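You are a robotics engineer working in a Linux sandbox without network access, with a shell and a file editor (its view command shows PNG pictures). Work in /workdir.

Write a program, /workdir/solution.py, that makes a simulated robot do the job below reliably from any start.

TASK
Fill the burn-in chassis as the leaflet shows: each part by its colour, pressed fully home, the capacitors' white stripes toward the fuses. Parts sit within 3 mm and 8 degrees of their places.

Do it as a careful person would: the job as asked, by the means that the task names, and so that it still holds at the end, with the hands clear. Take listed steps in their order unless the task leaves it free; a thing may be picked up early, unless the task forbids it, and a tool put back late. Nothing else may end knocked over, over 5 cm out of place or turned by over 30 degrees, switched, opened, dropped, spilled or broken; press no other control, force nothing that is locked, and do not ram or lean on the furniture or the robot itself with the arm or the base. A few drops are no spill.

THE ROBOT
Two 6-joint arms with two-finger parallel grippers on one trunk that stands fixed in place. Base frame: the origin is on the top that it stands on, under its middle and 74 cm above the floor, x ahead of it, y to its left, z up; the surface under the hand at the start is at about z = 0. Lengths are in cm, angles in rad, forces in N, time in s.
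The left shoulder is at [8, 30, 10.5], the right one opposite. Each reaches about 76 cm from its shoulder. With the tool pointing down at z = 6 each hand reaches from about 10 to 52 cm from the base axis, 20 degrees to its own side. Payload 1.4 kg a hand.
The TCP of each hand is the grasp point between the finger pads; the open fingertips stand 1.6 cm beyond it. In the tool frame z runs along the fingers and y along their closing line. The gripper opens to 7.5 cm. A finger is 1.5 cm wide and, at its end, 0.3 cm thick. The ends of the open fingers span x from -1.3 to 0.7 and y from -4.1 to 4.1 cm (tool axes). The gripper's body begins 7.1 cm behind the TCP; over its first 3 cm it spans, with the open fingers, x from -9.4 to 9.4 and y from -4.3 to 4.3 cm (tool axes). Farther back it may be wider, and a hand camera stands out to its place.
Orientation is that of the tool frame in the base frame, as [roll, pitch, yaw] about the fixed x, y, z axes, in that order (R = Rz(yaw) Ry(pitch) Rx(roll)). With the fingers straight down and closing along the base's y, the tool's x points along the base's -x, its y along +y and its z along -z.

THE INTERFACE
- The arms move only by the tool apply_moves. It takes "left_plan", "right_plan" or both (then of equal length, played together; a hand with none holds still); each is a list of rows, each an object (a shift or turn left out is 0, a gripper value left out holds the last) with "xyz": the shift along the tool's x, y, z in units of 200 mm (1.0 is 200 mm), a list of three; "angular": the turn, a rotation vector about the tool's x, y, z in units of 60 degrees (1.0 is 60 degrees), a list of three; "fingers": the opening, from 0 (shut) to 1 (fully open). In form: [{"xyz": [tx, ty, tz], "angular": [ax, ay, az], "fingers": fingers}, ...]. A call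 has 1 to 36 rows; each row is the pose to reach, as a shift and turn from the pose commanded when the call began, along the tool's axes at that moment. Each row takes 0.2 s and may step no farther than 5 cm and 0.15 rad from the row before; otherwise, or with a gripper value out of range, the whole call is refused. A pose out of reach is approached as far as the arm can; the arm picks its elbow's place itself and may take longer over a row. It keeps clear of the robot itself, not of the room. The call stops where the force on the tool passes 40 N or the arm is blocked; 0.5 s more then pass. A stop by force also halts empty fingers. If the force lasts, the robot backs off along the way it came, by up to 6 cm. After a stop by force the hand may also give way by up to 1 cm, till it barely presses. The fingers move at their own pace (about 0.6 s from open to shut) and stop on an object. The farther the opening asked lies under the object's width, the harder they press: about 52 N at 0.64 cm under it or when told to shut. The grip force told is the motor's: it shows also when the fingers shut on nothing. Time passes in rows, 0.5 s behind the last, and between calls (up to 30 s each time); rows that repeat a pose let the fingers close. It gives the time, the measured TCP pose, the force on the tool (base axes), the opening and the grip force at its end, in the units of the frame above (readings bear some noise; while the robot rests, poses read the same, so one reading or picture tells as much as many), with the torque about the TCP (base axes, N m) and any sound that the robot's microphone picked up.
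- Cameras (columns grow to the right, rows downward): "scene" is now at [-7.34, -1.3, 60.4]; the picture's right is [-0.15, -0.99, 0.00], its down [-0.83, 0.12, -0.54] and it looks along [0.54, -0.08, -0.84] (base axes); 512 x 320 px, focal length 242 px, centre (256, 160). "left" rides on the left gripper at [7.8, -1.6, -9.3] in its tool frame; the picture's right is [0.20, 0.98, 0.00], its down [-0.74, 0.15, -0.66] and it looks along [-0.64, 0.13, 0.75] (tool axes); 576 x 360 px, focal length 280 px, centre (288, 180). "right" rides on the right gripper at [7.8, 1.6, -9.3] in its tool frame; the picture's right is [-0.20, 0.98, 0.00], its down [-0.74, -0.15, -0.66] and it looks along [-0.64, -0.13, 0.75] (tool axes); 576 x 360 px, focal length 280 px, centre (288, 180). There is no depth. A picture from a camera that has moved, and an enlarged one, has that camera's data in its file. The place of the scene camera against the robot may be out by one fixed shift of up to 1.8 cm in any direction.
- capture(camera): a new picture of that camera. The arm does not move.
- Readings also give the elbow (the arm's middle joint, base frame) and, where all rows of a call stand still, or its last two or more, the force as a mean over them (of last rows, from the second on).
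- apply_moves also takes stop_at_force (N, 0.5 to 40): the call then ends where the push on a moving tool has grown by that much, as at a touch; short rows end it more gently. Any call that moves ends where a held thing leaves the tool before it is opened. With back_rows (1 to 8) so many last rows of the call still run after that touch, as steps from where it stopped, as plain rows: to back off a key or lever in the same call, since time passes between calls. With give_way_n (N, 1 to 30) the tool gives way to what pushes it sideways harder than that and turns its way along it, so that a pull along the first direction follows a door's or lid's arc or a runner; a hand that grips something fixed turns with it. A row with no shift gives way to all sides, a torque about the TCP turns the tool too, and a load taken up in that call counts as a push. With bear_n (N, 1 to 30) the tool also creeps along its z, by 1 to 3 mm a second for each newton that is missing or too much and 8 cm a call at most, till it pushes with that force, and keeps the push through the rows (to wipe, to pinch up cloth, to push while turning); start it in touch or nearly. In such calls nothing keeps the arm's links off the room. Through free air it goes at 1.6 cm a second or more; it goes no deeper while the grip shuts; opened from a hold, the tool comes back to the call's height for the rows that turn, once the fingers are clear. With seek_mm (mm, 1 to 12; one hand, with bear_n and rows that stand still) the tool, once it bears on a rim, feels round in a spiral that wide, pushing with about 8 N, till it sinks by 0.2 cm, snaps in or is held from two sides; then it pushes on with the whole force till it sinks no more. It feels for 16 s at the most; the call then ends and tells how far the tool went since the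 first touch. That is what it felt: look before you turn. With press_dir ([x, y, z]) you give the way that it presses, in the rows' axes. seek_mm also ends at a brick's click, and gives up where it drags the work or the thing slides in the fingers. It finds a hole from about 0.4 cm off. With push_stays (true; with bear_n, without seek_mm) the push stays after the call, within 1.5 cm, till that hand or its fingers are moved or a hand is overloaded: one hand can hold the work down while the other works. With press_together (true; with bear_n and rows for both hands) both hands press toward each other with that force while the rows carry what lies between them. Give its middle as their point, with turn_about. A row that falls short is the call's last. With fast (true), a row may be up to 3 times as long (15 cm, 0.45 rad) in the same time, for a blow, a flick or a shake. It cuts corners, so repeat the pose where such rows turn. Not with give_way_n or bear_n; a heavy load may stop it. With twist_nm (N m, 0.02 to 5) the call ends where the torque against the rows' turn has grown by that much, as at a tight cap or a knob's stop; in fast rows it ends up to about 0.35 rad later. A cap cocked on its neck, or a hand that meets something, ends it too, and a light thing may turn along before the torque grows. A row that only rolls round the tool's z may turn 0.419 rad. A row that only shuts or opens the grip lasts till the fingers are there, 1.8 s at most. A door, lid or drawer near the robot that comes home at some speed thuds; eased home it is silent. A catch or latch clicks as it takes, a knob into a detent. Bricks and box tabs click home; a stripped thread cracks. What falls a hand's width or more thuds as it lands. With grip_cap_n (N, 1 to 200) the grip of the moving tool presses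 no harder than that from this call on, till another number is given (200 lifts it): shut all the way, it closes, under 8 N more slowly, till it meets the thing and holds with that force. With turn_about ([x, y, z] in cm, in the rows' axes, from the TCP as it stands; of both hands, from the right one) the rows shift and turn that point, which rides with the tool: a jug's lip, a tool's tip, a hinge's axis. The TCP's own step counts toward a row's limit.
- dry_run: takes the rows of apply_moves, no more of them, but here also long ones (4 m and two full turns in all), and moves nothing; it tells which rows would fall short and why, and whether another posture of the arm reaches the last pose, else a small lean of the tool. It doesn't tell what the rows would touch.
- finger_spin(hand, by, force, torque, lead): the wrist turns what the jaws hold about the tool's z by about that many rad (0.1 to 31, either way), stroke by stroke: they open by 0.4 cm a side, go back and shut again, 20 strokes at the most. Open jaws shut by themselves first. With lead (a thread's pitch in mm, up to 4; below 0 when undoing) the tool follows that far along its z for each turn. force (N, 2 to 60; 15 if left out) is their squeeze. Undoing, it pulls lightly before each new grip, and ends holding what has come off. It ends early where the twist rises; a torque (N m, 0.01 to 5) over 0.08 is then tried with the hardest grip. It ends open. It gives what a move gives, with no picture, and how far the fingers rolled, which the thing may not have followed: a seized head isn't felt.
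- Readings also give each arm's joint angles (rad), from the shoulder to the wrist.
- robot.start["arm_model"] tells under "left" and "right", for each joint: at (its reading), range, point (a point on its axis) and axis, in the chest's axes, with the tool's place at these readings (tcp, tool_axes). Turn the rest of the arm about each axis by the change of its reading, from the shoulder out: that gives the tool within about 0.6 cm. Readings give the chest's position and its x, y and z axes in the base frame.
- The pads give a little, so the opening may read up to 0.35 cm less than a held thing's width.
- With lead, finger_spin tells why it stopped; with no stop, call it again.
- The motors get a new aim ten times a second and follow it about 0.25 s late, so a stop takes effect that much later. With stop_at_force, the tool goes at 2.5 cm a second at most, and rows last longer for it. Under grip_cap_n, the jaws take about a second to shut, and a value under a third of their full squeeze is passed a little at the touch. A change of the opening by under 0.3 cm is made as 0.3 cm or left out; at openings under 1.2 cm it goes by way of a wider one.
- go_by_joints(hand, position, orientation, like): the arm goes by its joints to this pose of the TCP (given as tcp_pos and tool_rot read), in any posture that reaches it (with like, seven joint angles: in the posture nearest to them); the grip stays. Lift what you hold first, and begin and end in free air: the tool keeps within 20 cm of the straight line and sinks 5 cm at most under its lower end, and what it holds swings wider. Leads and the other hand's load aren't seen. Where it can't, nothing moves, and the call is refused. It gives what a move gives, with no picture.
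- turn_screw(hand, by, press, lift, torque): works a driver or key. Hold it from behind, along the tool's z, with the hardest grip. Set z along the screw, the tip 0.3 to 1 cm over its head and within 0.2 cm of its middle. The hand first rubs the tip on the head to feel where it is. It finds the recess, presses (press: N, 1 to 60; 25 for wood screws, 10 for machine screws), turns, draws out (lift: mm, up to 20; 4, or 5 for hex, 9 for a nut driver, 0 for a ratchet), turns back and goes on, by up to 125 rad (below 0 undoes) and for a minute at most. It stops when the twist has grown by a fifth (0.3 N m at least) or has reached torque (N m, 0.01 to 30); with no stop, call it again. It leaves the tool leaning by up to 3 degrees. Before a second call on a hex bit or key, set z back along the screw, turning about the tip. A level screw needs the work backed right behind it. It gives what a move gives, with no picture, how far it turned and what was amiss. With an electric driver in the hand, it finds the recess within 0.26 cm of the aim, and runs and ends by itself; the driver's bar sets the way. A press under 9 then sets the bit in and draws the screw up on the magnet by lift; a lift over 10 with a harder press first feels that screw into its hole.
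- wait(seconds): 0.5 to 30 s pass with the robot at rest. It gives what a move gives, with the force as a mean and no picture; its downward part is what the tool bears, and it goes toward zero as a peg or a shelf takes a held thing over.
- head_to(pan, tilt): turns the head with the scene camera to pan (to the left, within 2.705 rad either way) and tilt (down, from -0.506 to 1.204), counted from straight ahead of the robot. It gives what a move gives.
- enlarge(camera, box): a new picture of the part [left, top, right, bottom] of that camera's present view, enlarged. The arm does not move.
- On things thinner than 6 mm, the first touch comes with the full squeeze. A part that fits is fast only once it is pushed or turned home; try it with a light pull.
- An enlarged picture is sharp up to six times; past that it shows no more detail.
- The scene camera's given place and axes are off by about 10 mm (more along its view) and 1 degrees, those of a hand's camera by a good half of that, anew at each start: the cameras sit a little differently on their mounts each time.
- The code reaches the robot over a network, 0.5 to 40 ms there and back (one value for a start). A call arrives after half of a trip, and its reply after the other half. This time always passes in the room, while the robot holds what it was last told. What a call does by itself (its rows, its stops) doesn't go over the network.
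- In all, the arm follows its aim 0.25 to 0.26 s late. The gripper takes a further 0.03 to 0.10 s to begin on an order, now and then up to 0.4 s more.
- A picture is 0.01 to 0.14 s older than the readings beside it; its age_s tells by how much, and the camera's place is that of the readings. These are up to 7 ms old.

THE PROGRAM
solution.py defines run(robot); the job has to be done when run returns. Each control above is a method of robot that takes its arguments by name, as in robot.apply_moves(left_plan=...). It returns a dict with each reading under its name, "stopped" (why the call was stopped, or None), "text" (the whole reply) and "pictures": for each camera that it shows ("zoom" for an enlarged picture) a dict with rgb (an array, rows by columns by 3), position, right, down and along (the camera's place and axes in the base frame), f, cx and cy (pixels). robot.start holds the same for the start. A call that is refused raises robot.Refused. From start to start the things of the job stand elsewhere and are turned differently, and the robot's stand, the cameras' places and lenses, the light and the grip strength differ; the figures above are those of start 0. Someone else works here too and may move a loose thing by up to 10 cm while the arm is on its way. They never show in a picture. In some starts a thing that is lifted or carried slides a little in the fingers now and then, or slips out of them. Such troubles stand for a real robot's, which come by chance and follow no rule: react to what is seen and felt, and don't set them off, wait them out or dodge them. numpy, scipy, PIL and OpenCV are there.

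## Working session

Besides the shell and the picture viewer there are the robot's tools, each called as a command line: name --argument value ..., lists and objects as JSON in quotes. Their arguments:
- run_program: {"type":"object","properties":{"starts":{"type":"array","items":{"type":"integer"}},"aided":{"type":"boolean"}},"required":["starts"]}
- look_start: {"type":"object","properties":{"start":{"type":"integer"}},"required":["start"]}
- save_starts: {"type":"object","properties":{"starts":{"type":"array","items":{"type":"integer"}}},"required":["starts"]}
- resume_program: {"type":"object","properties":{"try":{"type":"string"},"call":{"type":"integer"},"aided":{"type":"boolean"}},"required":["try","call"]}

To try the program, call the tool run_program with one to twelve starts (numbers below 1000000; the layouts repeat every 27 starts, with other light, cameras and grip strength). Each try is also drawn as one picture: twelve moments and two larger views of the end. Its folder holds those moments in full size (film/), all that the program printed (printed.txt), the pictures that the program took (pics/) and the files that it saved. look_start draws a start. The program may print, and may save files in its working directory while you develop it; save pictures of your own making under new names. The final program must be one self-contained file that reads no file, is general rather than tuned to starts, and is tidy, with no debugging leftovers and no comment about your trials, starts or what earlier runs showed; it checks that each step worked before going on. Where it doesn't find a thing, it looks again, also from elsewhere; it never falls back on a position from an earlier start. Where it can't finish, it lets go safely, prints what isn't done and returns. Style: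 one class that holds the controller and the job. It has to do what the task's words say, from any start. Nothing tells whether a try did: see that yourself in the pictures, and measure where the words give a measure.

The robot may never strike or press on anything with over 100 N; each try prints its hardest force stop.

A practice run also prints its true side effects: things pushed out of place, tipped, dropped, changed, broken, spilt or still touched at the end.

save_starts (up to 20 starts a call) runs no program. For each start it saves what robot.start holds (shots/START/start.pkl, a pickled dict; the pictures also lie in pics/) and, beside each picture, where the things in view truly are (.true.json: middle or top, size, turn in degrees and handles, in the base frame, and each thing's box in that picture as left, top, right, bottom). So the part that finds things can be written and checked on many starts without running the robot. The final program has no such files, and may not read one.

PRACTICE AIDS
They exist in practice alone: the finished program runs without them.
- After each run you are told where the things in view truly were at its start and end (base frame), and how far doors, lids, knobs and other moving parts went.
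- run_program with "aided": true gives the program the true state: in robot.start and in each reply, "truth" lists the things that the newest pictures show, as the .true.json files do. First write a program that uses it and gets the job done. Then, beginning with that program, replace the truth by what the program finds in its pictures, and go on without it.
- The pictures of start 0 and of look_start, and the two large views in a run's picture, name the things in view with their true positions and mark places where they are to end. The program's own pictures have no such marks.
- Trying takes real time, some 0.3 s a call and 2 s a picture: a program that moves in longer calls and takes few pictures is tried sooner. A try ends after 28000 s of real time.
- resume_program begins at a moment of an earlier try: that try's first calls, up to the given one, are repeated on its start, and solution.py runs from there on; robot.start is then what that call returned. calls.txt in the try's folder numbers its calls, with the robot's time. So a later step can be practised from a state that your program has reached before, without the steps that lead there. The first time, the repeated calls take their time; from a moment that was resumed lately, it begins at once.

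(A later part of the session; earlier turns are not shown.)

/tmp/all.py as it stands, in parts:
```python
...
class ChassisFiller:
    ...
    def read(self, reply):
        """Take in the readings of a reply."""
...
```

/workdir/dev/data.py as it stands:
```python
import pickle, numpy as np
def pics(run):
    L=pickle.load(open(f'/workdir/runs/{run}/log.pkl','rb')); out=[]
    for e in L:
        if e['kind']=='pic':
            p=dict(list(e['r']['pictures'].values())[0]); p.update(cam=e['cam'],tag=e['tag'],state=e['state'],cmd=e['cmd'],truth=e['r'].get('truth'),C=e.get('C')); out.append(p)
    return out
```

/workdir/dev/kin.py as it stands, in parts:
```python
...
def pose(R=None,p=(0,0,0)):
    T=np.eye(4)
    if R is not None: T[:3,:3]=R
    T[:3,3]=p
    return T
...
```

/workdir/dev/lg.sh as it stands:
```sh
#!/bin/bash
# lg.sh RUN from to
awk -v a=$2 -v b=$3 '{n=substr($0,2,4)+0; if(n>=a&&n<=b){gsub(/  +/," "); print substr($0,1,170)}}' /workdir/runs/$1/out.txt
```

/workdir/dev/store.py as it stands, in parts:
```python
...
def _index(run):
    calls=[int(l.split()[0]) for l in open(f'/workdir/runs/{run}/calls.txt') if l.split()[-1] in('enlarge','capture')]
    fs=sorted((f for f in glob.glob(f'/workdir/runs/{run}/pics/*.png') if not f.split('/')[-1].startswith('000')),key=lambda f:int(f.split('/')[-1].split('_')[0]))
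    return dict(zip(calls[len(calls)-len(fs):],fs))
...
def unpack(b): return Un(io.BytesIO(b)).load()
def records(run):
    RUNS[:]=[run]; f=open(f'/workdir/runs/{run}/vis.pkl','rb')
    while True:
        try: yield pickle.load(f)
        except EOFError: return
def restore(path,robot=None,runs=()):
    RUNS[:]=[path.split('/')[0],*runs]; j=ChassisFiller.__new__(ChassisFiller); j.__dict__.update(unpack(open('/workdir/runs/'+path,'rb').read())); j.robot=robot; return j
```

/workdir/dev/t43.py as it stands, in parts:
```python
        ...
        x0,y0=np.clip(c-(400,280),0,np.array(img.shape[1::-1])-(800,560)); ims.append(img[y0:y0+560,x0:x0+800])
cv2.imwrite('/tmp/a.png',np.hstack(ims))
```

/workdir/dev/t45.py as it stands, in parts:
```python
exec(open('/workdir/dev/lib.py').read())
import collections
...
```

```bash
cd /workdir; cat > dev/t44.py <<'EOF'
exec(open('/workdir/dev/lib.py').read())
# montage of pictures at calls: run n1 n2 ...
run=sys.argv[1]; I=_index(run); ims=[]
for n in sys.argv[2:]:
    k=min(I,key=lambda m:abs(m-int(n))); im=cv2.resize(cv2.imread(I[k]),(576,360)); cv2.putText(im,str(k),(5,25),0,.8,(255,0,255),2); ims.append(im)
while len(ims)%3: ims.append(ims[0]*0)
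cv2.imwrite('/tmp/a.png',np.vstack([np.hstack(ims[i:i+3]) for i in range(0,len(ims),3)]))
EOF
python3 dev/t44.py 039_start54 729 740 742 743 759 765; dev/lg.sh 039_start54 759 830 | grep look_closer | head -8; python3 - <<'EOF'
exec(open('/workdir/dev/lib.py').read())
for kind,n,b in records('039_start54'):
    if kind=='recognise' and 729<=n<=925:
        r=unpack(b); a=unpack(r['args']); print(n,a[1],a[2],None if r['out'] is None else (r['out'][:3,3],r['out'][:3,2]))
j=restore('039_start54/s756.pkl'); print(j.leaflet[0].points); print([(p.colour,p.pose[:3,3]) for p in j.loose])
EOF
```

```text
[ 773 1007.8] look_closer [ 16.5 -30.19 1.22]
[ 776 1018.3] look_closer [ 8. 22. 1.]
[ 779 1027.5] look_closer [ 8. -22. 1.]
[ 782 1036.8] look_closer [ 8. 36. 1.]
[ 785 1045.4] look_closer [ 8. -36. 1.]
[ 788 1053.4] look_closer [8. 0. 1.]
[ 792 1063.1] look_closer [-6. 22. 1.]
[ 795 1068.8] look_closer [ -6. -22. 1.]
729 [ 16.48 -31.71   1.35] red (array([ 16.81, -31.67,   1.11]), array([-0.95,  0.27,  0.13]))
739 [ 15.86 -29.85   2.  ] red (array([ 17.32, -30.68,   0.47]), array([-0.85,  0.53, -0.04]))
755 [-5.6 15.1  2. ] blue (array([-5.53, 15.9 ,  2.9 ]), array([-0.02,  0.53, -0.85]))
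756 [ 15.   -27.08   2.  ] red (array([ 15.6 , -27.25,   1.68]), array([ 0.88,  0.33, -0.33]))
759 [ 15.6  -27.25   1.68] red None
763 [ 15.86 -29.85   2.  ] red (array([ 16.5 , -30.19,   1.22]), array([-0.04,  0.02,  1.  ]))
776 [ 15.69 -30.21   2.  ] red (array([ 17.43, -30.53,   0.86]), array([-0.98,  0.13, -0.17]))
792 [-6.14 16.15  2.  ] blue (array([-5.34, 15.75,  2.23]), array([-0.2 ,  0.68, -0.7 ]))
795 [-5.64 15.44  2.  ] blue (array([-5.59, 15.33,  2.77]), array([ 0.05,  0.78, -0.63]))
802 [-6.96 33.88  2.  ] yellow (array([-7.03, 33.14,  1.57]), array([ 0.87, -0.47, -0.15]))
814 [-18.06 -45.34   2.  ] orange None
827 [ -5.9  -19.73   2.  ] yellow (array([ -7.01, -18.89,   4.04]), array([-0.01, -0.04, -1.  ]))
828 [-6.82 32.93  2.  ] yellow (array([-6.61, 32.9 ,  1.49]), array([ 0.84, -0.53, -0.11]))
829 [ 15.86 -29.85   2.  ] red (array([ 16.55, -30.21,   1.28]), array([-0.15,  0.08,  0.98]))
842 [ 15.71 -30.36   2.  ] red (array([ 16.65, -30.35,   1.29]), array([0., 0., 1.]))
860 [-6.57 31.74  2.  ] yellow None
867 [-7.11 34.05  2.  ] yellow (array([-6.85, 33.07,  1.28]), array([ 0.82, -0.57, -0.05]))
890 [ -5.9  -19.73   2.  ] yellow (array([ -7.03, -18.89,   4.06]), array([-0.02,  0.03, -1.  ]))
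891 [-6.84 32.77  2.  ] yellow (array([-6.5 , 32.98,  1.31]), array([ 0.84, -0.52, -0.13]))
892 [ 15.86 -29.85   2.  ] red (array([ 17.31, -30.66,   0.49]), array([-0.86,  0.5 , -0.04]))
905 [ 15.97 -28.38   2.  ] orange None
906 [ 15.84 -29.96   2.  ] red (array([ 16.46, -30.3 ,   1.38]), array([0.01, 0.  , 1.  ]))
922 [ 1.5 -1.5  2. ] orange None
923 [  7.19 -11.28   2.  ] red (array([  5.55, -10.47,   6.35]), array([-0.01, -0.11, -0.99]))
924 [ 8.41 -4.22  2.  ] blue None
[[ 15.82 -27.99   0.  ]
 [ 15.79  14.31   0.  ]
 [ 29.32 -27.98  26.6 ]
 [ 29.29  14.32  26.6 ]
 [ 35.32 -27.97   0.  ]
 [ 35.29  14.33   0.  ]]
[('blue', array([-10.08,  27.64,   1.24])), ('yellow', array([ -6.98, -18.94,   3.97])), ('yellow', array([-6.47, 33.06,  1.18])), ('blue', array([-5.53, 15.9 ,  2.9 ])), ('red', array([ 15.6 , -27.25,   1.68]))]
```

View /tmp/a.png

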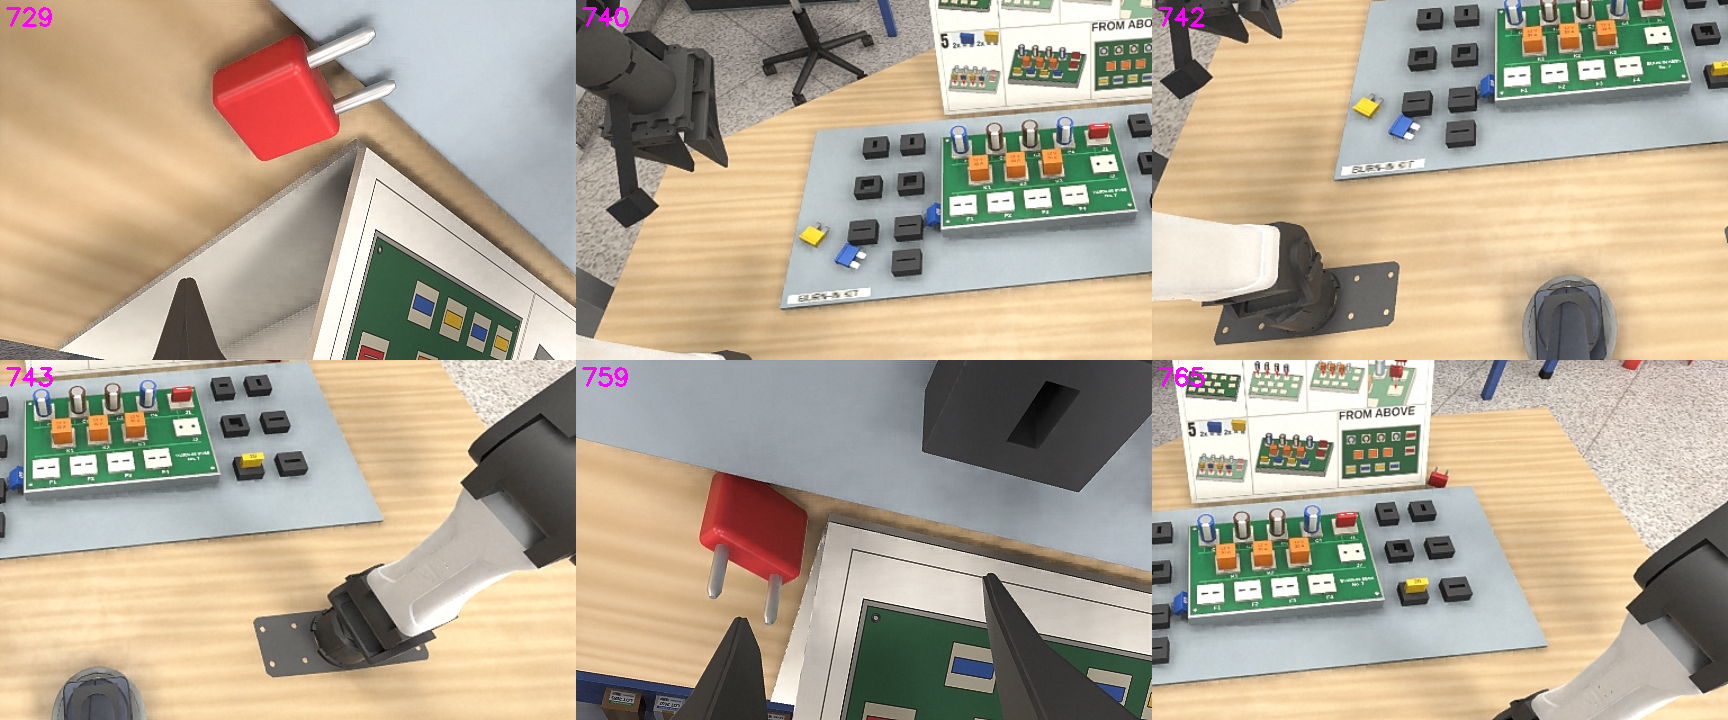

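```bash
cd /workdir; dev/lg.sh 039_start66 66 372 | grep -v "look_closer\|survey\|pins \|press \| F \[" | head -70; grep -E "PICK|PUSH|Setback|!!|miss" runs/039_start66/out.txt | sed 's/  */ /g' | cut -c1-150 | awk '{n=substr($0,2,5)+0; if(n>=1150&&n<1520) print}'
```

```text
[ 73 106.3] prepared [('blu', 'fus', '1.54'), ('blu', 'fus', '1.45'), ('yel', 'fus', '1.42'), ('blu', 'cap', '0.90'), ('ora', 'rel', '1.14'), ('yel', 'fus', '1.40'), ('re
[ 73 106.3] PICK C1 right blue [ 10.68 -28.49 1.93] cost 3.35 lean -75 roll -90 at [0.86 0. 0.87] tilt 17 open 4.1
[ 75 116.8] located blue capacitor [ 10.72 -28.72 2.18] [ 1. -0.09 0.01] m 0.81 err [ 0.34 -0.35 0.09]
[ 82 125.7] ** Setback: the fingers did not get round the part
[ 90 131.8] PICK C1 right blue [ 10.72 -28.72 2.18] cost 3.71 lean -75 roll 45 at [0.86 0. 0.57] tilt 16 open 4.1
[ 92 137.5] located blue capacitor [ 10.64 -29.01 2.27] [ 0.99 -0.09 0.04] m 0.77 err [ 0.27 -0.55 0.19]
[ 99 146.2] ** Setback: the fingers did not get round the part
[ 107 152.2] PUSH right blue [ 10.64 -29.01 2.27] [-5.02 -2.48 0. ] cost 1.48
[ 109 160.0] located blue capacitor [ 10.5 -29.23 2.28] [ 1. -0.1 0.01] m 0.71 err [ 0.13 -0.77 0.19]
[ 122 176.1] PICK C1 right blue [ 8.45 -31. 2.12] cost 2.46 lean -75 roll -90 at [0.86 0. 0.57] tilt 17 open 4.1
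[ 124 183.5] located blue capacitor [ 8.57 -31.4 2.38] [ 1. -0.03 0.03] m 0.88 err [ 0.2 -0.32 0.39]
[ 132 193.5] closed right w 2.36 lean -75 roll -75 at [0.62 0. 0.55] miss [0.21 0.25 0.07]
[ 134 195.4] held lean -75 roll -79 at [ 0.6 -0.01 0.53] score 0.62 share 0.98 shown 0.85 moved 0.12
[ 134 195.4] err [ 0.33 -0.16 0.25]
[ 134 195.4] PASS right cost 2.64
[ 134 195.4] meeting [ 0.26 -0.26 0.62 -0.41 -0.76 1.45] lean 36 roll -90 at [1.16 0. 2.04] room 0.43
[ 136 200.5] held lean -75 roll -79 at [ 0.61 -0.01 0.53] score 0.60 share 0.96 shown 0.81 moved 0.03
[ 136 200.5] err [0.16 0.08 0.01]
[ 138 204.9] offered [-0.04 -0.01 0.03 1. 0.85 -0.05]
[ 144 212.5] closed left w 2.39 lean 36 roll -90 at [1.28 0. 1.92] miss [-0.13 0.04 0.11]
[ 148 216.3] held lean 36 roll -87 at [ 1.42 -0.07 1.81] score 0.82 share 0.95 shown 0.90 moved 0.26
[ 148 216.3] err [ 0.11 0.12 -0.03]
[ 149 220.5] SEAT C1 left lean 36 roll -87 at [ 1.42 -0.07 1.81]
[ 151 223.2] align left [(0.3, 126, 0.64), (0.8, 128, 0.65), (2.0, 128, 0.65)] [0. 0. 0.] [([37.5, -16.0, 2.5], -90.0)]
[ 152 223.2] held lean 36 roll -90 at [ 1.35 -0.03 1.99] score 0.81 share 0.96 shown 0.92 moved 0.26
[ 152 223.2] err [ 0.02 -0.05 -0.07]
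[ 167 234.3] align left [(0.3, 126, 0.63), (0.8, 123, 0.62), (2.0, 123, 0.62)] [0. 0. 0.] [([37.5, -16.0, 2.5], -90.0)]
[ 170 236.5] align left [(0.3, 129, 0.72)] [0.21 0.29 0.15] [([37.5, -16.0, 2.5], -90.0)]
[ 173 238.7] align left [(0.3, 119, 0.6), (0.8, 120, 0.61), (2.0, 120, 0.61)] [0.21 0.29 0.15] [([37.5, -16.0, 2.5], -90.0)]
[ 200 264.9] align left [(0.3, 121, 0.66), (0.8, 118, 0.59), (2.0, 120, 0.65)] [0.21 0.29 0.15] [([37.5, -16.0, 2.5], -90.0)]
[ 206 269.2] align left [(0.3, 119, 0.65), (0.8, 123, 0.67), (2.0, 123, 0.67)] [0.21 0.29 0.15] [([37.5, -16.0, 2.5], -90.0)]
[ 217 285.0] PRESS C1
[ 219 287.6] proud 0.15 lean 1.1 left tilt 24 err [ 0.28 0.31 -0.06]
[ 228 298.7] proud 0.15 lean 0.8 left tilt 26 err [ 0.28 0.31 -0.06]
[ 228 298.7] DONE C1 err [ 0.28 0.31 -0.06]
[ 228 298.7] PICK C2 right brown [ 13.18 -13.62 2.08] cost 2.89 lean 75 roll 180 at [0. 0. 0.8] tilt 15 open 4.1
[ 231 309.6] located brown capacitor [ 13.14 -14.11 2.2 ] [ 0.41 0.91 -0.04] m 0.73 err [ 0.11 -0.52 0.09]
[ 239 319.5] closed right w 2.39 lean 75 roll 90 at [0.95 0. 0.97] miss [-0.1 -0.3 0.12]
[ 241 321.4] held lean 74 roll 90 at [1.35 0.02 0.93] score 0.55 share 0.77 shown 0.77 moved 0.45
[ 241 321.4] err [ 0.2 -0.19 0.11]
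[ 241 321.4] PASS right cost 2.47
[ 241 321.4] meeting [ 0.39 -0.31 0.73 -0.48 -0.68 1.76] lean 150 roll 150 at [-0.98 0. 1.71] room 0.91
[ 242 324.4] !! apply_moves stopped in row 7 (right hand): the held thing left the tool; the commanded pose is now the measured one []
[ 244 325.9] ** Setback: stopped in row 7 (right hand): the held thing left the tool; the commanded pose is now the measured one
[ 248 331.9] align scene [(0.3, 181, 0.99)] [ 0.02 -0.02 0.01] []
[ 253 331.9] PICK C2 left brown [ 8.08 28.28 3.16] cost 3.61 lean 60 roll 90 at [0.77 0. 1.24] tilt 22 open 4.1
[ 255 337.5] located brown capacitor [ 8.29 28.86 2.03] [-0.98 0.22 -0.03] m 0.84 err [-0.03 0.26 0.02]
[ 257 342.3] located brown capacitor [ 8.31 28.73 1.99] [-0.97 0.23 -0.02] m 0.86 err [-0.01 0.13 -0.01]
[ 265 351.9] closed left w 2.36 lean 120 roll 60 at [-0.9 0. 2.12] miss [-0.23 0.07 0.1 ]
[ 267 353.8] held lean 120 roll 60 at [-0.8 -0.02 1.99] score 0.58 share 0.98 shown 0.71 moved 0.18
[ 267 353.8] err [-0.07 0.16 0.03]
[ 267 353.8] PASS left cost 1.62
[ 267 353.8] meeting [-0.82 -0.58 0.87 -1.13 0.92 0.21] lean 0 roll -90 at [0. 0. 1.87] room 0.43
[ 269 357.9] held lean 121 roll 59 at [-0.8 -0.01 1.98] score 0.53 share 0.88 shown 0.73 moved 0.05
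[ 269 357.9] err [ 0.16 0.14 -0.03]
[ 272 365.1] offered [-0.14 -0.01 0.19 -0.5 -1. -0.05]
[ 276 370.5] closed right w 2.39 lean 0 roll -90 at [-0.22 0. 1.88] miss [0.25 0. 0.01]
[ 280 374.4] held lean 0 roll -93 at [-0.32 -0.01 1.98] score 0.40 share 0.91 shown 0.69 moved 0.18
[ 280 374.4] err [-0.06 0.28 0.32]
[ 281 378.7] SEAT C2 right lean 0 roll -93 at [-0.32 -0.01 1.98]
[ 285 386.3] held lean 1 roll -93 at [-0.34 -0.01 2.01] score 0.03 share 0.97 shown 0.24 moved 0.06
[ 285 386.3] err [0.12 0.06 0.01]
[ 302 406.2] PRESS C2
[ 304 408.1] proud 0.13 lean 1.6 right tilt 9 err [ 0.02 -0.02 -0.06]
[ 313 419.0] proud 0.06 lean 1.2 right tilt 8 err [ 0.12 -0.02 -0.06]
[ 313 419.0] DONE C2 err [ 0.12 -0.02 -0.06]
[ 369 527.4] ** Setback: no part for C3 is found within reach
[1160 1838.7] PICK J1 right red [ 0.52 -34.67 1.24] cost 3.68 lean 90 roll 180 at [0. 0. 1.1] tilt 2 open 4.7
[1170 1853.0] closed right w 3.00 lean 90 roll -0 at [0.53 0. 1.23] miss [ 0.01 -0.51 -0.13]
[1181 1870.9] ** Setback: the fingers did not get round the part
[1181 1870.9] miss [ 0.29 0.65 -0.34 -1.28 1. 0.71] w 2.20 F [-6.6 7.6 -0.1]
[1196 1896.5] closed left w 1.14 lean-150 roll -90 at [0.62 0. 1.49] miss [-0.04 0.01 0.1 ]
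[1209 1920.4] closed right w 3.04 lean 0 roll-180 at [0.02 0. 1.12] miss [-0.04 -0.03 0.07]
[1248 1968.8] PICK J2 right red [ -3.27 -17.96 1.74] cost 9.79 TIGHT lean 90 roll 180 at [-0.58 0. 1.3 ] tilt 6 open 3.7
[1250 1975.7] ** Setback: the part does not lie as it seemed to
[1258 1981.4] PUSH right red [ -3.47 -18.58 1.49] [0.84 2.46 0. ] cost 1.75
[1273 2000.6] PICK J2 right red [ -3.04 -16.89 1.35] cost 8.84 TIGHT lean 90 roll 180 at [0. 0. 1.1] tilt 1 open 3.7
[1283 2017.1] ** Setback: the fingers did not get round the part
[1283 2017.1] miss [ 0.24 0.44 -1.31 -0.84 1.71 0.1 ] w 3.69 F [ 0.4 1.4 17.5]
[1293 2027.9] PICK J2 right red [ -3.14 -16.85 1.36] cost 10.12 TIGHT lean 90 roll 0 at [0.58 0. 1.45] tilt 3 open 3.7
[1302 2041.3] ** Setback: the fingers did not get round the part
[1302 2041.3] miss [-0. 0.05 -0.59 0.24 0.03 0.05] w 3.69 F [-1.6 -1.1 11.8]
[1312 2052.2] PICK J2 right red [ -3.11 -16.84 1.38] cost 9.94 TIGHT lean 90 roll 180 at [0.58 0. 1.45] tilt 3 open 3.7
[1321 2066.9] ** Setback: the fingers did not get round the part
[1321 2066.9] miss [-0.01 0.22 -0.56 0.33 0.06 0.44] w 3.69 F [-2. -1.7 9.3]
[1331 2077.9] PICK J2 right red [ -3.11 -16.89 1.37] cost 10.75 TIGHT lean 90 roll 0 at [0.58 0. 1.45] tilt 3 open 3.7
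[1342 2094.9] ** Setback: the fingers did not close on the part
[1342 2094.9] miss [ 0.09 -0.63 -0.33 1.5 0.02 -0.2 ] w 1.10 F [ 1.2 -0.9 6.3]
[1353 2104.4] PUSH right red [ -2.44 -16.85 2.5 ] [-1.71 -1.95 0. ] cost 3.18
[1368 2126.8] PUSH right red [ -4.52 -18.31 2.47] [ 1.87 -9.42 0. ] cost 2.29
[1383 2152.5] PUSH right red [ -4.69 -19.05 2.69] [ 1.87 -9.42 0. ] cost 2.30
[1398 2178.0] PUSH right red [ -4.59 -19.27 2.64] [ 1.87 -9.42 0. ] cost 2.68
[1427 2214.6] PUSH right red [ -4.37 -19.64 2.45] [-0.17 -2.59 0. ] cost 3.69
[1454 2249.9] PUSH right red [ -4.45 -19.69 2.56] [0.27 4.09 0. ] cost 4.18
[1469 2271.0] PICK J2 right red [ -3.24 -16.47 1.82] cost 8.21 lean 75 roll 0 at [-0.56 0. 1.15] tilt 4 open 3.7
[1471 2275.3] ** Setback: the part does not lie as it seemed to
[1478 2279.2] PUSH right red [ -3.27 -16.64 2.14] [ 2.55 -0.51 0. ] cost 8.47
[1480 2284.1] ** Setback: the part does not lie as it seemed to
[1488 2288.3] PICK J2 right red [ -3.44 -16.41 2.21] cost 8.58 lean 60 roll 180 at [-0.5 0. 1.16] tilt 8 open 3.7
[1490 2292.7] ** Setback: the part does not lie as it seemed to
[1497 2296.7] PICK F1 right yellow [ -6.99 -19.4 3.83] cost 0.09 lean 0 roll 90 at [0. 0. 1.45] tilt 2 open 2.6
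[1506 2309.2] closed right w 1.03 lean -0 roll 90 at [0. 0. 1.38] miss [ 0.01 -0.04 0.06]
```

```bash
cd /workdir; sed -n 1,104p src/40_plan.py; cat src/25_hand.py | sed -n 1,102p
```

```text
# ---------------------------------------------------------------- grips: poses of a part in the tool frame

PAD = grid(np.arange(-2.6, 0.7, 0.15), [0], np.arange(TIP - 0.075, -0.7, -0.15))
PAD = PAD[PAD[:, 0] > np.interp(-PAD[:, 2], -FINGER[:, 0], FINGER[:, 1])]
FIRM_AREA = 0.55  # the least area of a pad on a part that is planned for
LEAST_AREA = 0.2  # and the least that will do
PAD_GIVE = 0.08  # by how much the opening reads less than a held part's width
HOVER = 0.6  # how high the pins are lined up over their holes
# Where the pins are tried in turn, beside their holes as seen: along the pads, and from pad to pad.
FEELERS = [(0, 0), (0, 0), (0.13, 0), (-0.13, 0), (0, 0.1), (0, -0.1), (0.24, 0), (-0.24, 0)]
BACK_OFF = 4.5  # how far a hand draws back from a part that it has passed on
# The forces that the joints are asked for, their friction included: to get the pins into their
# holes, to push the part in while it is held, and to press on its top.
ENTERING_FORCES = (16, 26)
SEATING_FORCES = (21, 27, 33)
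PRESSING_FORCES = (22, 36)
PATIENCE = 16  # setbacks after which a socket is given up
TIGHT = 1.3  # the risk from which a part is pushed into the open before it is picked up
NEVER = 99.0  # the cost of what cannot be done
GRASP_TOLERANCE = np.array([0.08, 0.08, 0.1, 0.03, 0.03, 0.03])
SEAT_TOLERANCE = np.array([0.02, 0.02, 0.12, 0.018, 0.018, 0.018])


def grip_set(shape, leans, rolls, spots, depths):
    """Grips with the fingertips so deep beyond a spot on the part's axis; angles in degrees."""
    lean, roll, spot, depth = grid(leans, rolls, spots, depths).T
    return (rigid(about(EY, np.radians(lean)), (TIP - depth)[:, None] * EZ)
            @ rigid(about(EZ, np.radians(roll)), -spot[:, None] * shape.half[2] * EZ))


def pick_grips(shape):
    rolls = range(0, 360, 15 if shape.name == "capacitor" else 90)
    grips = grip_set(shape, range(0, 360, 15), rolls, (-0.45, 0, 0.45), (0, 0.15, 0.3, 0.5, 0.8))
    return grips[pad_areas(shape, grips) > FIRM_AREA]


def passing_grips(shape):
    """The grips with which a hand may take a part from the other."""
    rolls = range(0, 360, 30 if shape.name == "capacitor" else 90)
    grips = np.r_[grip_set(shape, (-36, -18, 0, 18, 36), rolls, [-1], (1.15, 1.7)),
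                  grip_set(shape, (-150, 180, 150), rolls, [1], (1.15, 1.6)),
                  grip_set(shape, (-90, 90), rolls, [0.45], [0.5])]
    return grips[pad_areas(shape, grips) > FIRM_AREA]


def grip_widths(shape, grips):
    if shape.name == "capacitor":
        return np.full(grips.shape[:-2], 2 * shape.half[0])
    half = shape.half + 0.07 * (shape.name == "fuse") + KINDS[shape.name].pin / 2 * EZ
    return 2 * half[abs(grips[..., 1, :3]).argmax(-1)]


def pad_areas(shape, grips):
    """The area on which each pad holds the part."""
    points = abs(carry(invert(grips), PAD))
    held = (points < shape.half - 0.08).all(-1)
    if shape.name == "capacitor":
        held &= length(points[..., :2]) < 0.45
    return held.sum(-1) * 0.15 ** 2


def grip_costs(shape, grips):
    """How unsure the grips are."""
    area = pad_areas(shape, grips)
    return 0.9 * ramp(area, 2.0, FIRM_AREA) ** 2 + 1.5 * ramp(area, FIRM_AREA, LEAST_AREA) + NEVER * (area < LEAST_AREA)


def entry(shape, grip):
    """How far the fingertips go past the nearest point of the part to get to the grip."""
    return TIP - carry(grip, np.r_[shape.body.points, shape.tips])[:, 2].min()


def twins(shape):
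    """The turns that leave a part the same."""
    return np.array([np.eye(4)] if shape.name == "capacitor" else [np.eye(4), HALF_TURN])


def squared(shape, grips):
    """The grips as they are once both pads lie flat on the part."""
    across = grips[..., 1, :3] * (1, 1, 0) + 1e-9 * EX
    if shape.name != "capacitor":
        across = across * (abs(across) == abs(across).max(-1, keepdims=True))
    across = (grips[..., :3, :3] @ unit(across)[..., None])[..., 0]
    spin = unit(np.cross(across, EY)) * np.arccos(across[..., 1:2].clip(-1, 1))
    return nudge(grips, np.concatenate([-grips[..., :3, 3] * EY, spin], -1))


def finger_room(shape, grips, tools, bodies, slack=0.0, opened=0.0):
    """How far the fingers, wider than the part by the slack on each side, are from the bodies."""
    widths, room = grip_widths(shape, grips), np.zeros(len(grips))
    for width in np.unique(widths):
        points = carry(tools[widths == width], finger_points(width + 2 * slack, opened))
        room[widths == width] = distance(bodies, points, 1.5).min(-1)
    return room


def hand_room(shape, grips, others):
    """How far a hand at each of the grips is from a second hand at each of the others."""
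    def one_way(first, second):
        tools, widths = invert(second), grip_widths(shape, second)
        points = [carry(tool, np.r_[finger_points(width, 0.45), OUTPOSTS]) for tool, width in zip(tools, widths)]
        points, own = np.array(points), grip_widths(shape, first)


# ---------------------------------------------------------------- the gripper, in its tool frame

TIP = 1.6  # how far the fingertips stand beyond the TCP
# Cross sections of a finger: z, least and greatest x, and thickness.
FINGER = np.array([(TIP, -0.55, 0.65, 0.3), (-0.7, -2.6, 0.7, 0.7), (-4.9, -7.3, 0.7, 2.3), (-6.5, -10.0, 0.7, 2.3)])
APEX = np.array([0.7, 0, TIP])  # the corner of the shut fingertips that the hand's camera sees
PALM = Record(centre=(-4.4, 0, -8.0), half=(5.2, 4.4, 2.1))
MOTOR = Record(centre=(-4.4, 0, -15.5), half=(3.2, 3.2, 5.5))
# The points at which a gripper stands out farthest.
OUTPOSTS = np.r_[grid((-9.6, 0.8), (-4.4, 4.4), (-5.5, -10)), grid([10], (-3.6, 3.6), (-7.4, -11.8)),
                 grid((-7.6, -1.2), (-3.2, 3.2), [-21]), grid([0], (-3, 3), [TIP])]


def camera_blocks(side):
    return [Record(centre=(8.0, 1.4 * side, -9.6), half=(2.0, 2.2, 2.2)),
            Record(centre=(3.0, 0.7 * side, -10.6), half=(3.5, 2.2, 1.2))]


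def finger_bodies(width, opened=0.0):
    """The fingers at this opening, with the room that they take in opening further."""
    sections = [np.array([(x, y, z) for x in (low, high) for y in (width / 2, width / 2 + thick + opened)])
                for z, low, high, thick in FINGER]
    return [solid(np.r_[a, b] * (1, sign, 1)) for a, b in zip(sections, sections[1:]) for sign in (-1, 1)]


def hand_bodies(width, sides, opened=0.0):
    """The gripper as convex bodies, with a camera on each of the given sides."""
    blocks = [PALM, MOTOR] + [piece for side in sides for piece in camera_blocks(side)]
    return finger_bodies(width, opened) + [solid(corners(b.centre, b.half)) for b in blocks]


def finger_points(width, opened=0.0):
    """Points all over the fingers, closest together at their tips."""
    points = []
    for z in TIP - np.array([0, 0.4, 0.8, 1.2, 1.7, 2.3, 3.0, 3.8, 4.7, 5.6, 6.5]):
        low, high, thick = (np.interp(-z, -FINGER[:, 0], FINGER[:, i]) for i in (1, 2, 3))
        across = np.linspace(low, high, 3 if z > 0.5 else 5)
        points.append(grid(across, (width / 2, width / 2 + thick + opened), [z]))
    points = np.concatenate(points)
    return np.r_[points, points * (1, -1, 1)]


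def bulk_points(sides):
    """Points on the rest of the gripper."""
    blocks = [PALM, MOTOR] + [piece for side in sides for piece in camera_blocks(side)]
    points = []
    for piece in blocks:
        cells = grid(*[np.linspace(-1, 1, 2 + int(h / 1.6)) for h in piece.half])
        points.append(piece.centre + cells[abs(cells).max(1) == 1] * piece.half)
    return np.concatenate(points)


# ---------------------------------------------------------------- the robot, in its base frame

LAG = np.array([6, 6, 16, 13, 12, 12]) / 1000  # how far friction keeps each joint behind its aim
PLAY = np.array([3.7, 1.4, 0.6, 1.8, 2.0, 4.0]) / 1000  # how far each link trails its motor
SCATTER = np.array([1.3, 2.8, 4.5, 2.5, 2.0, 4.0]) / 1000  # how far a small move of a joint may miss
STIFFNESS = np.array([80, 80, 80, 40, 10, 10]) * 100.0  # N cm a radian
# How far the stand, and each arm's joints, base and tool, may be from where they are told to be.
ERROR_SIZES = np.r_[1.5, 1.5, 0.2, 0.003, 0.003, 0.02,
                    np.tile(np.repeat([0.03, 0.03, 0.4, 0.015, 0.15, 0.01], 3), 2)]
SHOULDER = np.eye(6)[1]
LIMB = 4.5  # radius of the arm's links
OPEN = 7.5
TRUNK = solid(block(-2, 0, (6, 5), 0, 65))
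AISLE = solid(block(30, 66, (40, 19), -10, 80))  # kept free beside the table's left edge
MEETING_ZONE = ((16, -8, 9), (30, 8, 18))  # where a part is passed from hand to hand
PARKING = {"left": rigid(about(EY, -0.35) @ DOWN, (30, 32, 20)),
           "right": rigid(about(EZ, -1.3) @ about(EY, -0.2) @ DOWN, (13, -54, 18))}


def friction_lag(chain, q):
    """How far each joint stays behind its aim; the shoulder's friction grows with its load."""
    _, points, axes = forward(chain, q)
    elbow, wrist = (points[2:4] - points[1]) @ np.cross(axes[1], axes[0])
    return LAG + SHOULDER * 0.137e-3 * abs(1.2 * elbow + 2.5 * wrist + 6)


def own_room(chain, q):
    """How far the gripper stays from the foot and the upper arm of its own arm."""
    pose, points, _ = forward(chain, q)
    hand = carry(pose, OUTPOSTS)
    foot, shoulder, elbow = (points[..., None, i, :] for i in range(3))
    room = []
    for start, end in ((foot - 6 * EZ, foot + 4 * EZ), (shoulder, elbow)):
        along = np.sum((hand - start) * (end - start), -1) / length(end - start) ** 2
        room.append(length(hand - start - along.clip(0, 1)[..., None] * (end - start)).min(-1))
    return np.minimum(*room) - 6.5


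def limb_points(chain, q):
    """Points along the middle of the upper arm, the forearm and the wrist, five on each."""
    points = forward(chain, q)[1][..., 1:5, :]
    along = np.linspace(0, 1, 5)[:, None]
    return points[..., :-1, None, :] * (1 - along) + points[..., 1:, None, :] * along


def limb_body(line):
    ball = unit(np.r_[np.eye(3), -np.eye(3), corners((0, 0, 0), (1, 1, 1))]) * LIMB * 1.1
    return solid(np.r_[line[0] + ball, line[-1] + ball])
```

```bash
cd /workdir; dev/lg.sh 039_start66 1170 1200 | cut -c1-130; dev/lg.sh 039_start66 1248 1500 | grep -E "located|PUSH|PICK" | cut -c1-130; python3 dev/t44.py 039_start66 1250 1260 1275 1280 1355 1385 1429 1471 1490; grep -h -A12 '"burn-in leaflet"' shots/0/*/*scene.true.json shots/0/*scene.true.json 2>/dev/null| tr -d ' \n' | cut -c1-400
```

```text
[1170 1853.0] closed right w 3.00 lean 90 roll -0 at [0.53 0. 1.23] miss [ 0.01 -0.51 -0.13]
[1172 1854.7] held lean 89 roll -1 at [ 0.7 -0.01 1.16] score 0.93 share 0.92 shown 0.86 moved 0.22
[1172 1854.7] err [ 0.16 -0.14 0.13]
[1172 1854.7] PASS right cost 3.29
[1172 1854.7] meeting [ 0.23 -0.52 0.79 -0.59 -0.61 1.73] lean-150 roll -90 at [0.64 0. 1.57] room 0.56
[1174 1860.0] held lean 90 roll -1 at [ 0.74 -0. 1.12] score 0.82 share 0.93 shown 0.85 moved 0.08
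[1174 1860.0] err [ 0.21 0.01 -0.05]
[1176 1864.0] offered [-0.03 -0.05 -0.03 0.06 0.16 0.29]
[1181 1870.9] ** Setback: the fingers did not get round the part
[1181 1870.9] miss [ 0.29 0.65 -0.34 -1.28 1. 0.71] w 2.20 F [-6.6 7.6 -0.1]
[1186 1881.7] held lean 91 roll -0 at [0.78 0.01 1.08] score 0.80 share 0.88 shown 0.85 moved 0.11
[1186 1881.7] err [0.11 0.08 0.08]
[1186 1881.7] PASS right cost 3.22
[1186 1881.7] meeting [ 0.19 -0.62 0.86 -0.67 -0.51 1.74] lean-150 roll -90 at [0.64 0. 1.57] room 0.60
[1188 1884.5] held lean 90 roll -0 at [ 0.74 -0.01 1.13] score 0.84 share 0.91 shown 0.85 moved 0.11
[1188 1884.5] err [ 0.21 -0.01 0.08]
[1190 1888.5] offered [-0.04 -0.05 -0.12 -0.15 -0.14 -0.06]
[1196 1896.5] closed left w 1.14 lean-150 roll -90 at [0.62 0. 1.49] miss [-0.04 0.01 0.1 ]
[1200 1900.6] held lean-149 roll -90 at [0.81 0.01 1.38] score 0.33 share 0.85 shown 0.72 moved 0.25
[1200 1900.6] err [ 0.06 -0.07 -0.04]
[1248 1968.8] PICK J2 right red [ -3.27 -17.96 1.74] cost 9.79 TIGHT lean 90 roll 180 at [-0.58 0. 1.3 ] tilt 6 open 3.7
[1250 1975.7] located red link [ -3.47 -18.58 1.49] [-0.08 -1. 0.01] m 0.84 err [ 0.06 -0.18 0.1 ]
[1258 1981.4] PUSH right red [ -3.47 -18.58 1.49] [0.84 2.46 0. ] cost 1.75
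[1260 1986.4] located red link [ -3.53 -18.8 1.48] [-0.08 -1. -0.01] m 1.02 err [ 0.01 -0.39 0.07]
[1273 2000.6] PICK J2 right red [ -3.04 -16.89 1.35] cost 8.84 TIGHT lean 90 roll 180 at [0. 0. 1.1] tilt 1 open 3.7
[1276 2009.7] located red link [ -3.14 -16.85 1.36] [ 0.04 -1. -0.05] m 1.12 err [ 0.09 -0.05 -0.08]
[1293 2027.9] PICK J2 right red [ -3.14 -16.85 1.36] cost 10.12 TIGHT lean 90 roll 0 at [0.58 0. 1.45] tilt 3 open 3.7
[1296 2035.3] located red link [ -3.11 -16.84 1.38] [ 0.03 -1. -0.04] m 1.16 err [ 0.11 -0.04 -0.06]
[1312 2052.2] PICK J2 right red [ -3.11 -16.84 1.38] cost 9.94 TIGHT lean 90 roll 180 at [0.58 0. 1.45] tilt 3 open 3.7
[1315 2061.0] located red link [ -3.11 -16.89 1.37] [ 0.02 -1. -0.04] m 1.12 err [ 0.11 -0.09 -0.06]
[1331 2077.9] PICK J2 right red [ -3.11 -16.89 1.37] cost 10.75 TIGHT lean 90 roll 0 at [0.58 0. 1.45] tilt 3 open 3.7
[1334 2086.7] located red link [ -3.11 -16.85 1.37] [ 0.04 -1. -0.05] m 1.16 err [ 0.12 -0.05 -0.07]
[1353 2104.4] PUSH right red [ -2.44 -16.85 2.5 ] [-1.71 -1.95 0. ] cost 3.18
[1355 2111.4] located red link [ -2.43 -17.12 2.64] [ 0.06 -1. -0.01] m 0.82 err [ 0.02 -0.22 0.23]
[1368 2126.8] PUSH right red [ -4.52 -18.31 2.47] [ 1.87 -9.42 0. ] cost 2.29
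[1370 2133.5] located red link [ -4.61 -18.45 2.63] [ 0.01 -1. -0.02] m 0.43 err [-0. -0.15 0.22]
[1383 2152.5] PUSH right red [ -4.69 -19.05 2.69] [ 1.87 -9.42 0. ] cost 2.30
[1385 2159.0] located red link [ -4.84 -19.32 2.85] [ 0.25 -0.89 -0.37] m 0.72 err [-0.04 -0.23 0.05]
[1398 2178.0] PUSH right red [ -4.59 -19.27 2.64] [ 1.87 -9.42 0. ] cost 2.68
[1400 2184.4] located red link [ -4.73 -19.44 2.92] [ 0.18 -0.95 -0.26] m 0.57 err [ 0.01 -0.2 0.22]
[1427 2214.6] PUSH right red [ -4.37 -19.64 2.45] [-0.17 -2.59 0. ] cost 3.69
[1429 2221.6] located red link [ -4.57 -19.38 2.58] [ 0.04 -1. 0.01] m 0.90 err [-0.05 -0.08 0.18]
[1454 2249.9] PUSH right red [ -4.45 -19.69 2.56] [0.27 4.09 0. ] cost 4.18
[1456 2255.7] located red link [ -4.55 -19.5 2.38] [ 0.02 -1. 0.02] m 0.97 err [-0.04 -0.2 -0.01]
[1469 2271.0] PICK J2 right red [ -3.24 -16.47 1.82] cost 8.21 lean 75 roll 0 at [-0.56 0. 1.15] tilt 4 open 3.7
[1471 2275.3] located red link [ -3.27 -16.64 2.14] [-0.44 -0.81 0.38] m 1.00 err [ 0.07 -0.19 0.35]
[1478 2279.2] PUSH right red [ -3.27 -16.64 2.14] [ 2.55 -0.51 0. ] cost 8.47
[1480 2284.1] located red link [ -3.44 -16.41 2.21] [ 0.44 0.82 -0.38] m 0.77 err [ 0.61 1.34 -0.19]
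[1488 2288.3] PICK J2 right red [ -3.44 -16.41 2.21] cost 8.58 lean 60 roll 180 at [-0.5 0. 1.16] tilt 8 open 3.7
[1490 2292.7] located red link [ -3.34 -16.67 1.97] [-0.44 -0.83 0.35] m 1.06 err [ 0. -0.23 0.15]
[1497 2296.7] PICK F1 right yellow [ -6.99 -19.4 3.83] cost 0.09 lean 0 roll 90 at [0. 0. 1.45] tilt 2 open 2.6
[1499 2302.0] located yellow fuse [ -6.96 -19.34 3.93] [ 0.01 -0. -1. ] m 1.08 err [ 0.04 -0.24 0.25]
{"time_s":0.0,"things":[{"name":"blueplug-incapacitor","centre":[41.9,12.6,2.1],"size":[2.5,2.5,4.8],"yaw":155.0,"tilt":90,"foot_top_z":[0.3,3.8],"box":[182,131,199,141]},{"name":"brownplug-incapacitor","centre":[42.6,25.7,2.1],"size":[2.5,2.5,4.8],"yaw":135.0,"tilt":90,"foot_top_z":[0.6,3.5],"box":[141,134,156,147]},{"name":"brownplug-incapacitor","centre":[43.1,-26.2,2.1],"size":[2.5,2.5,4.8],"y
```

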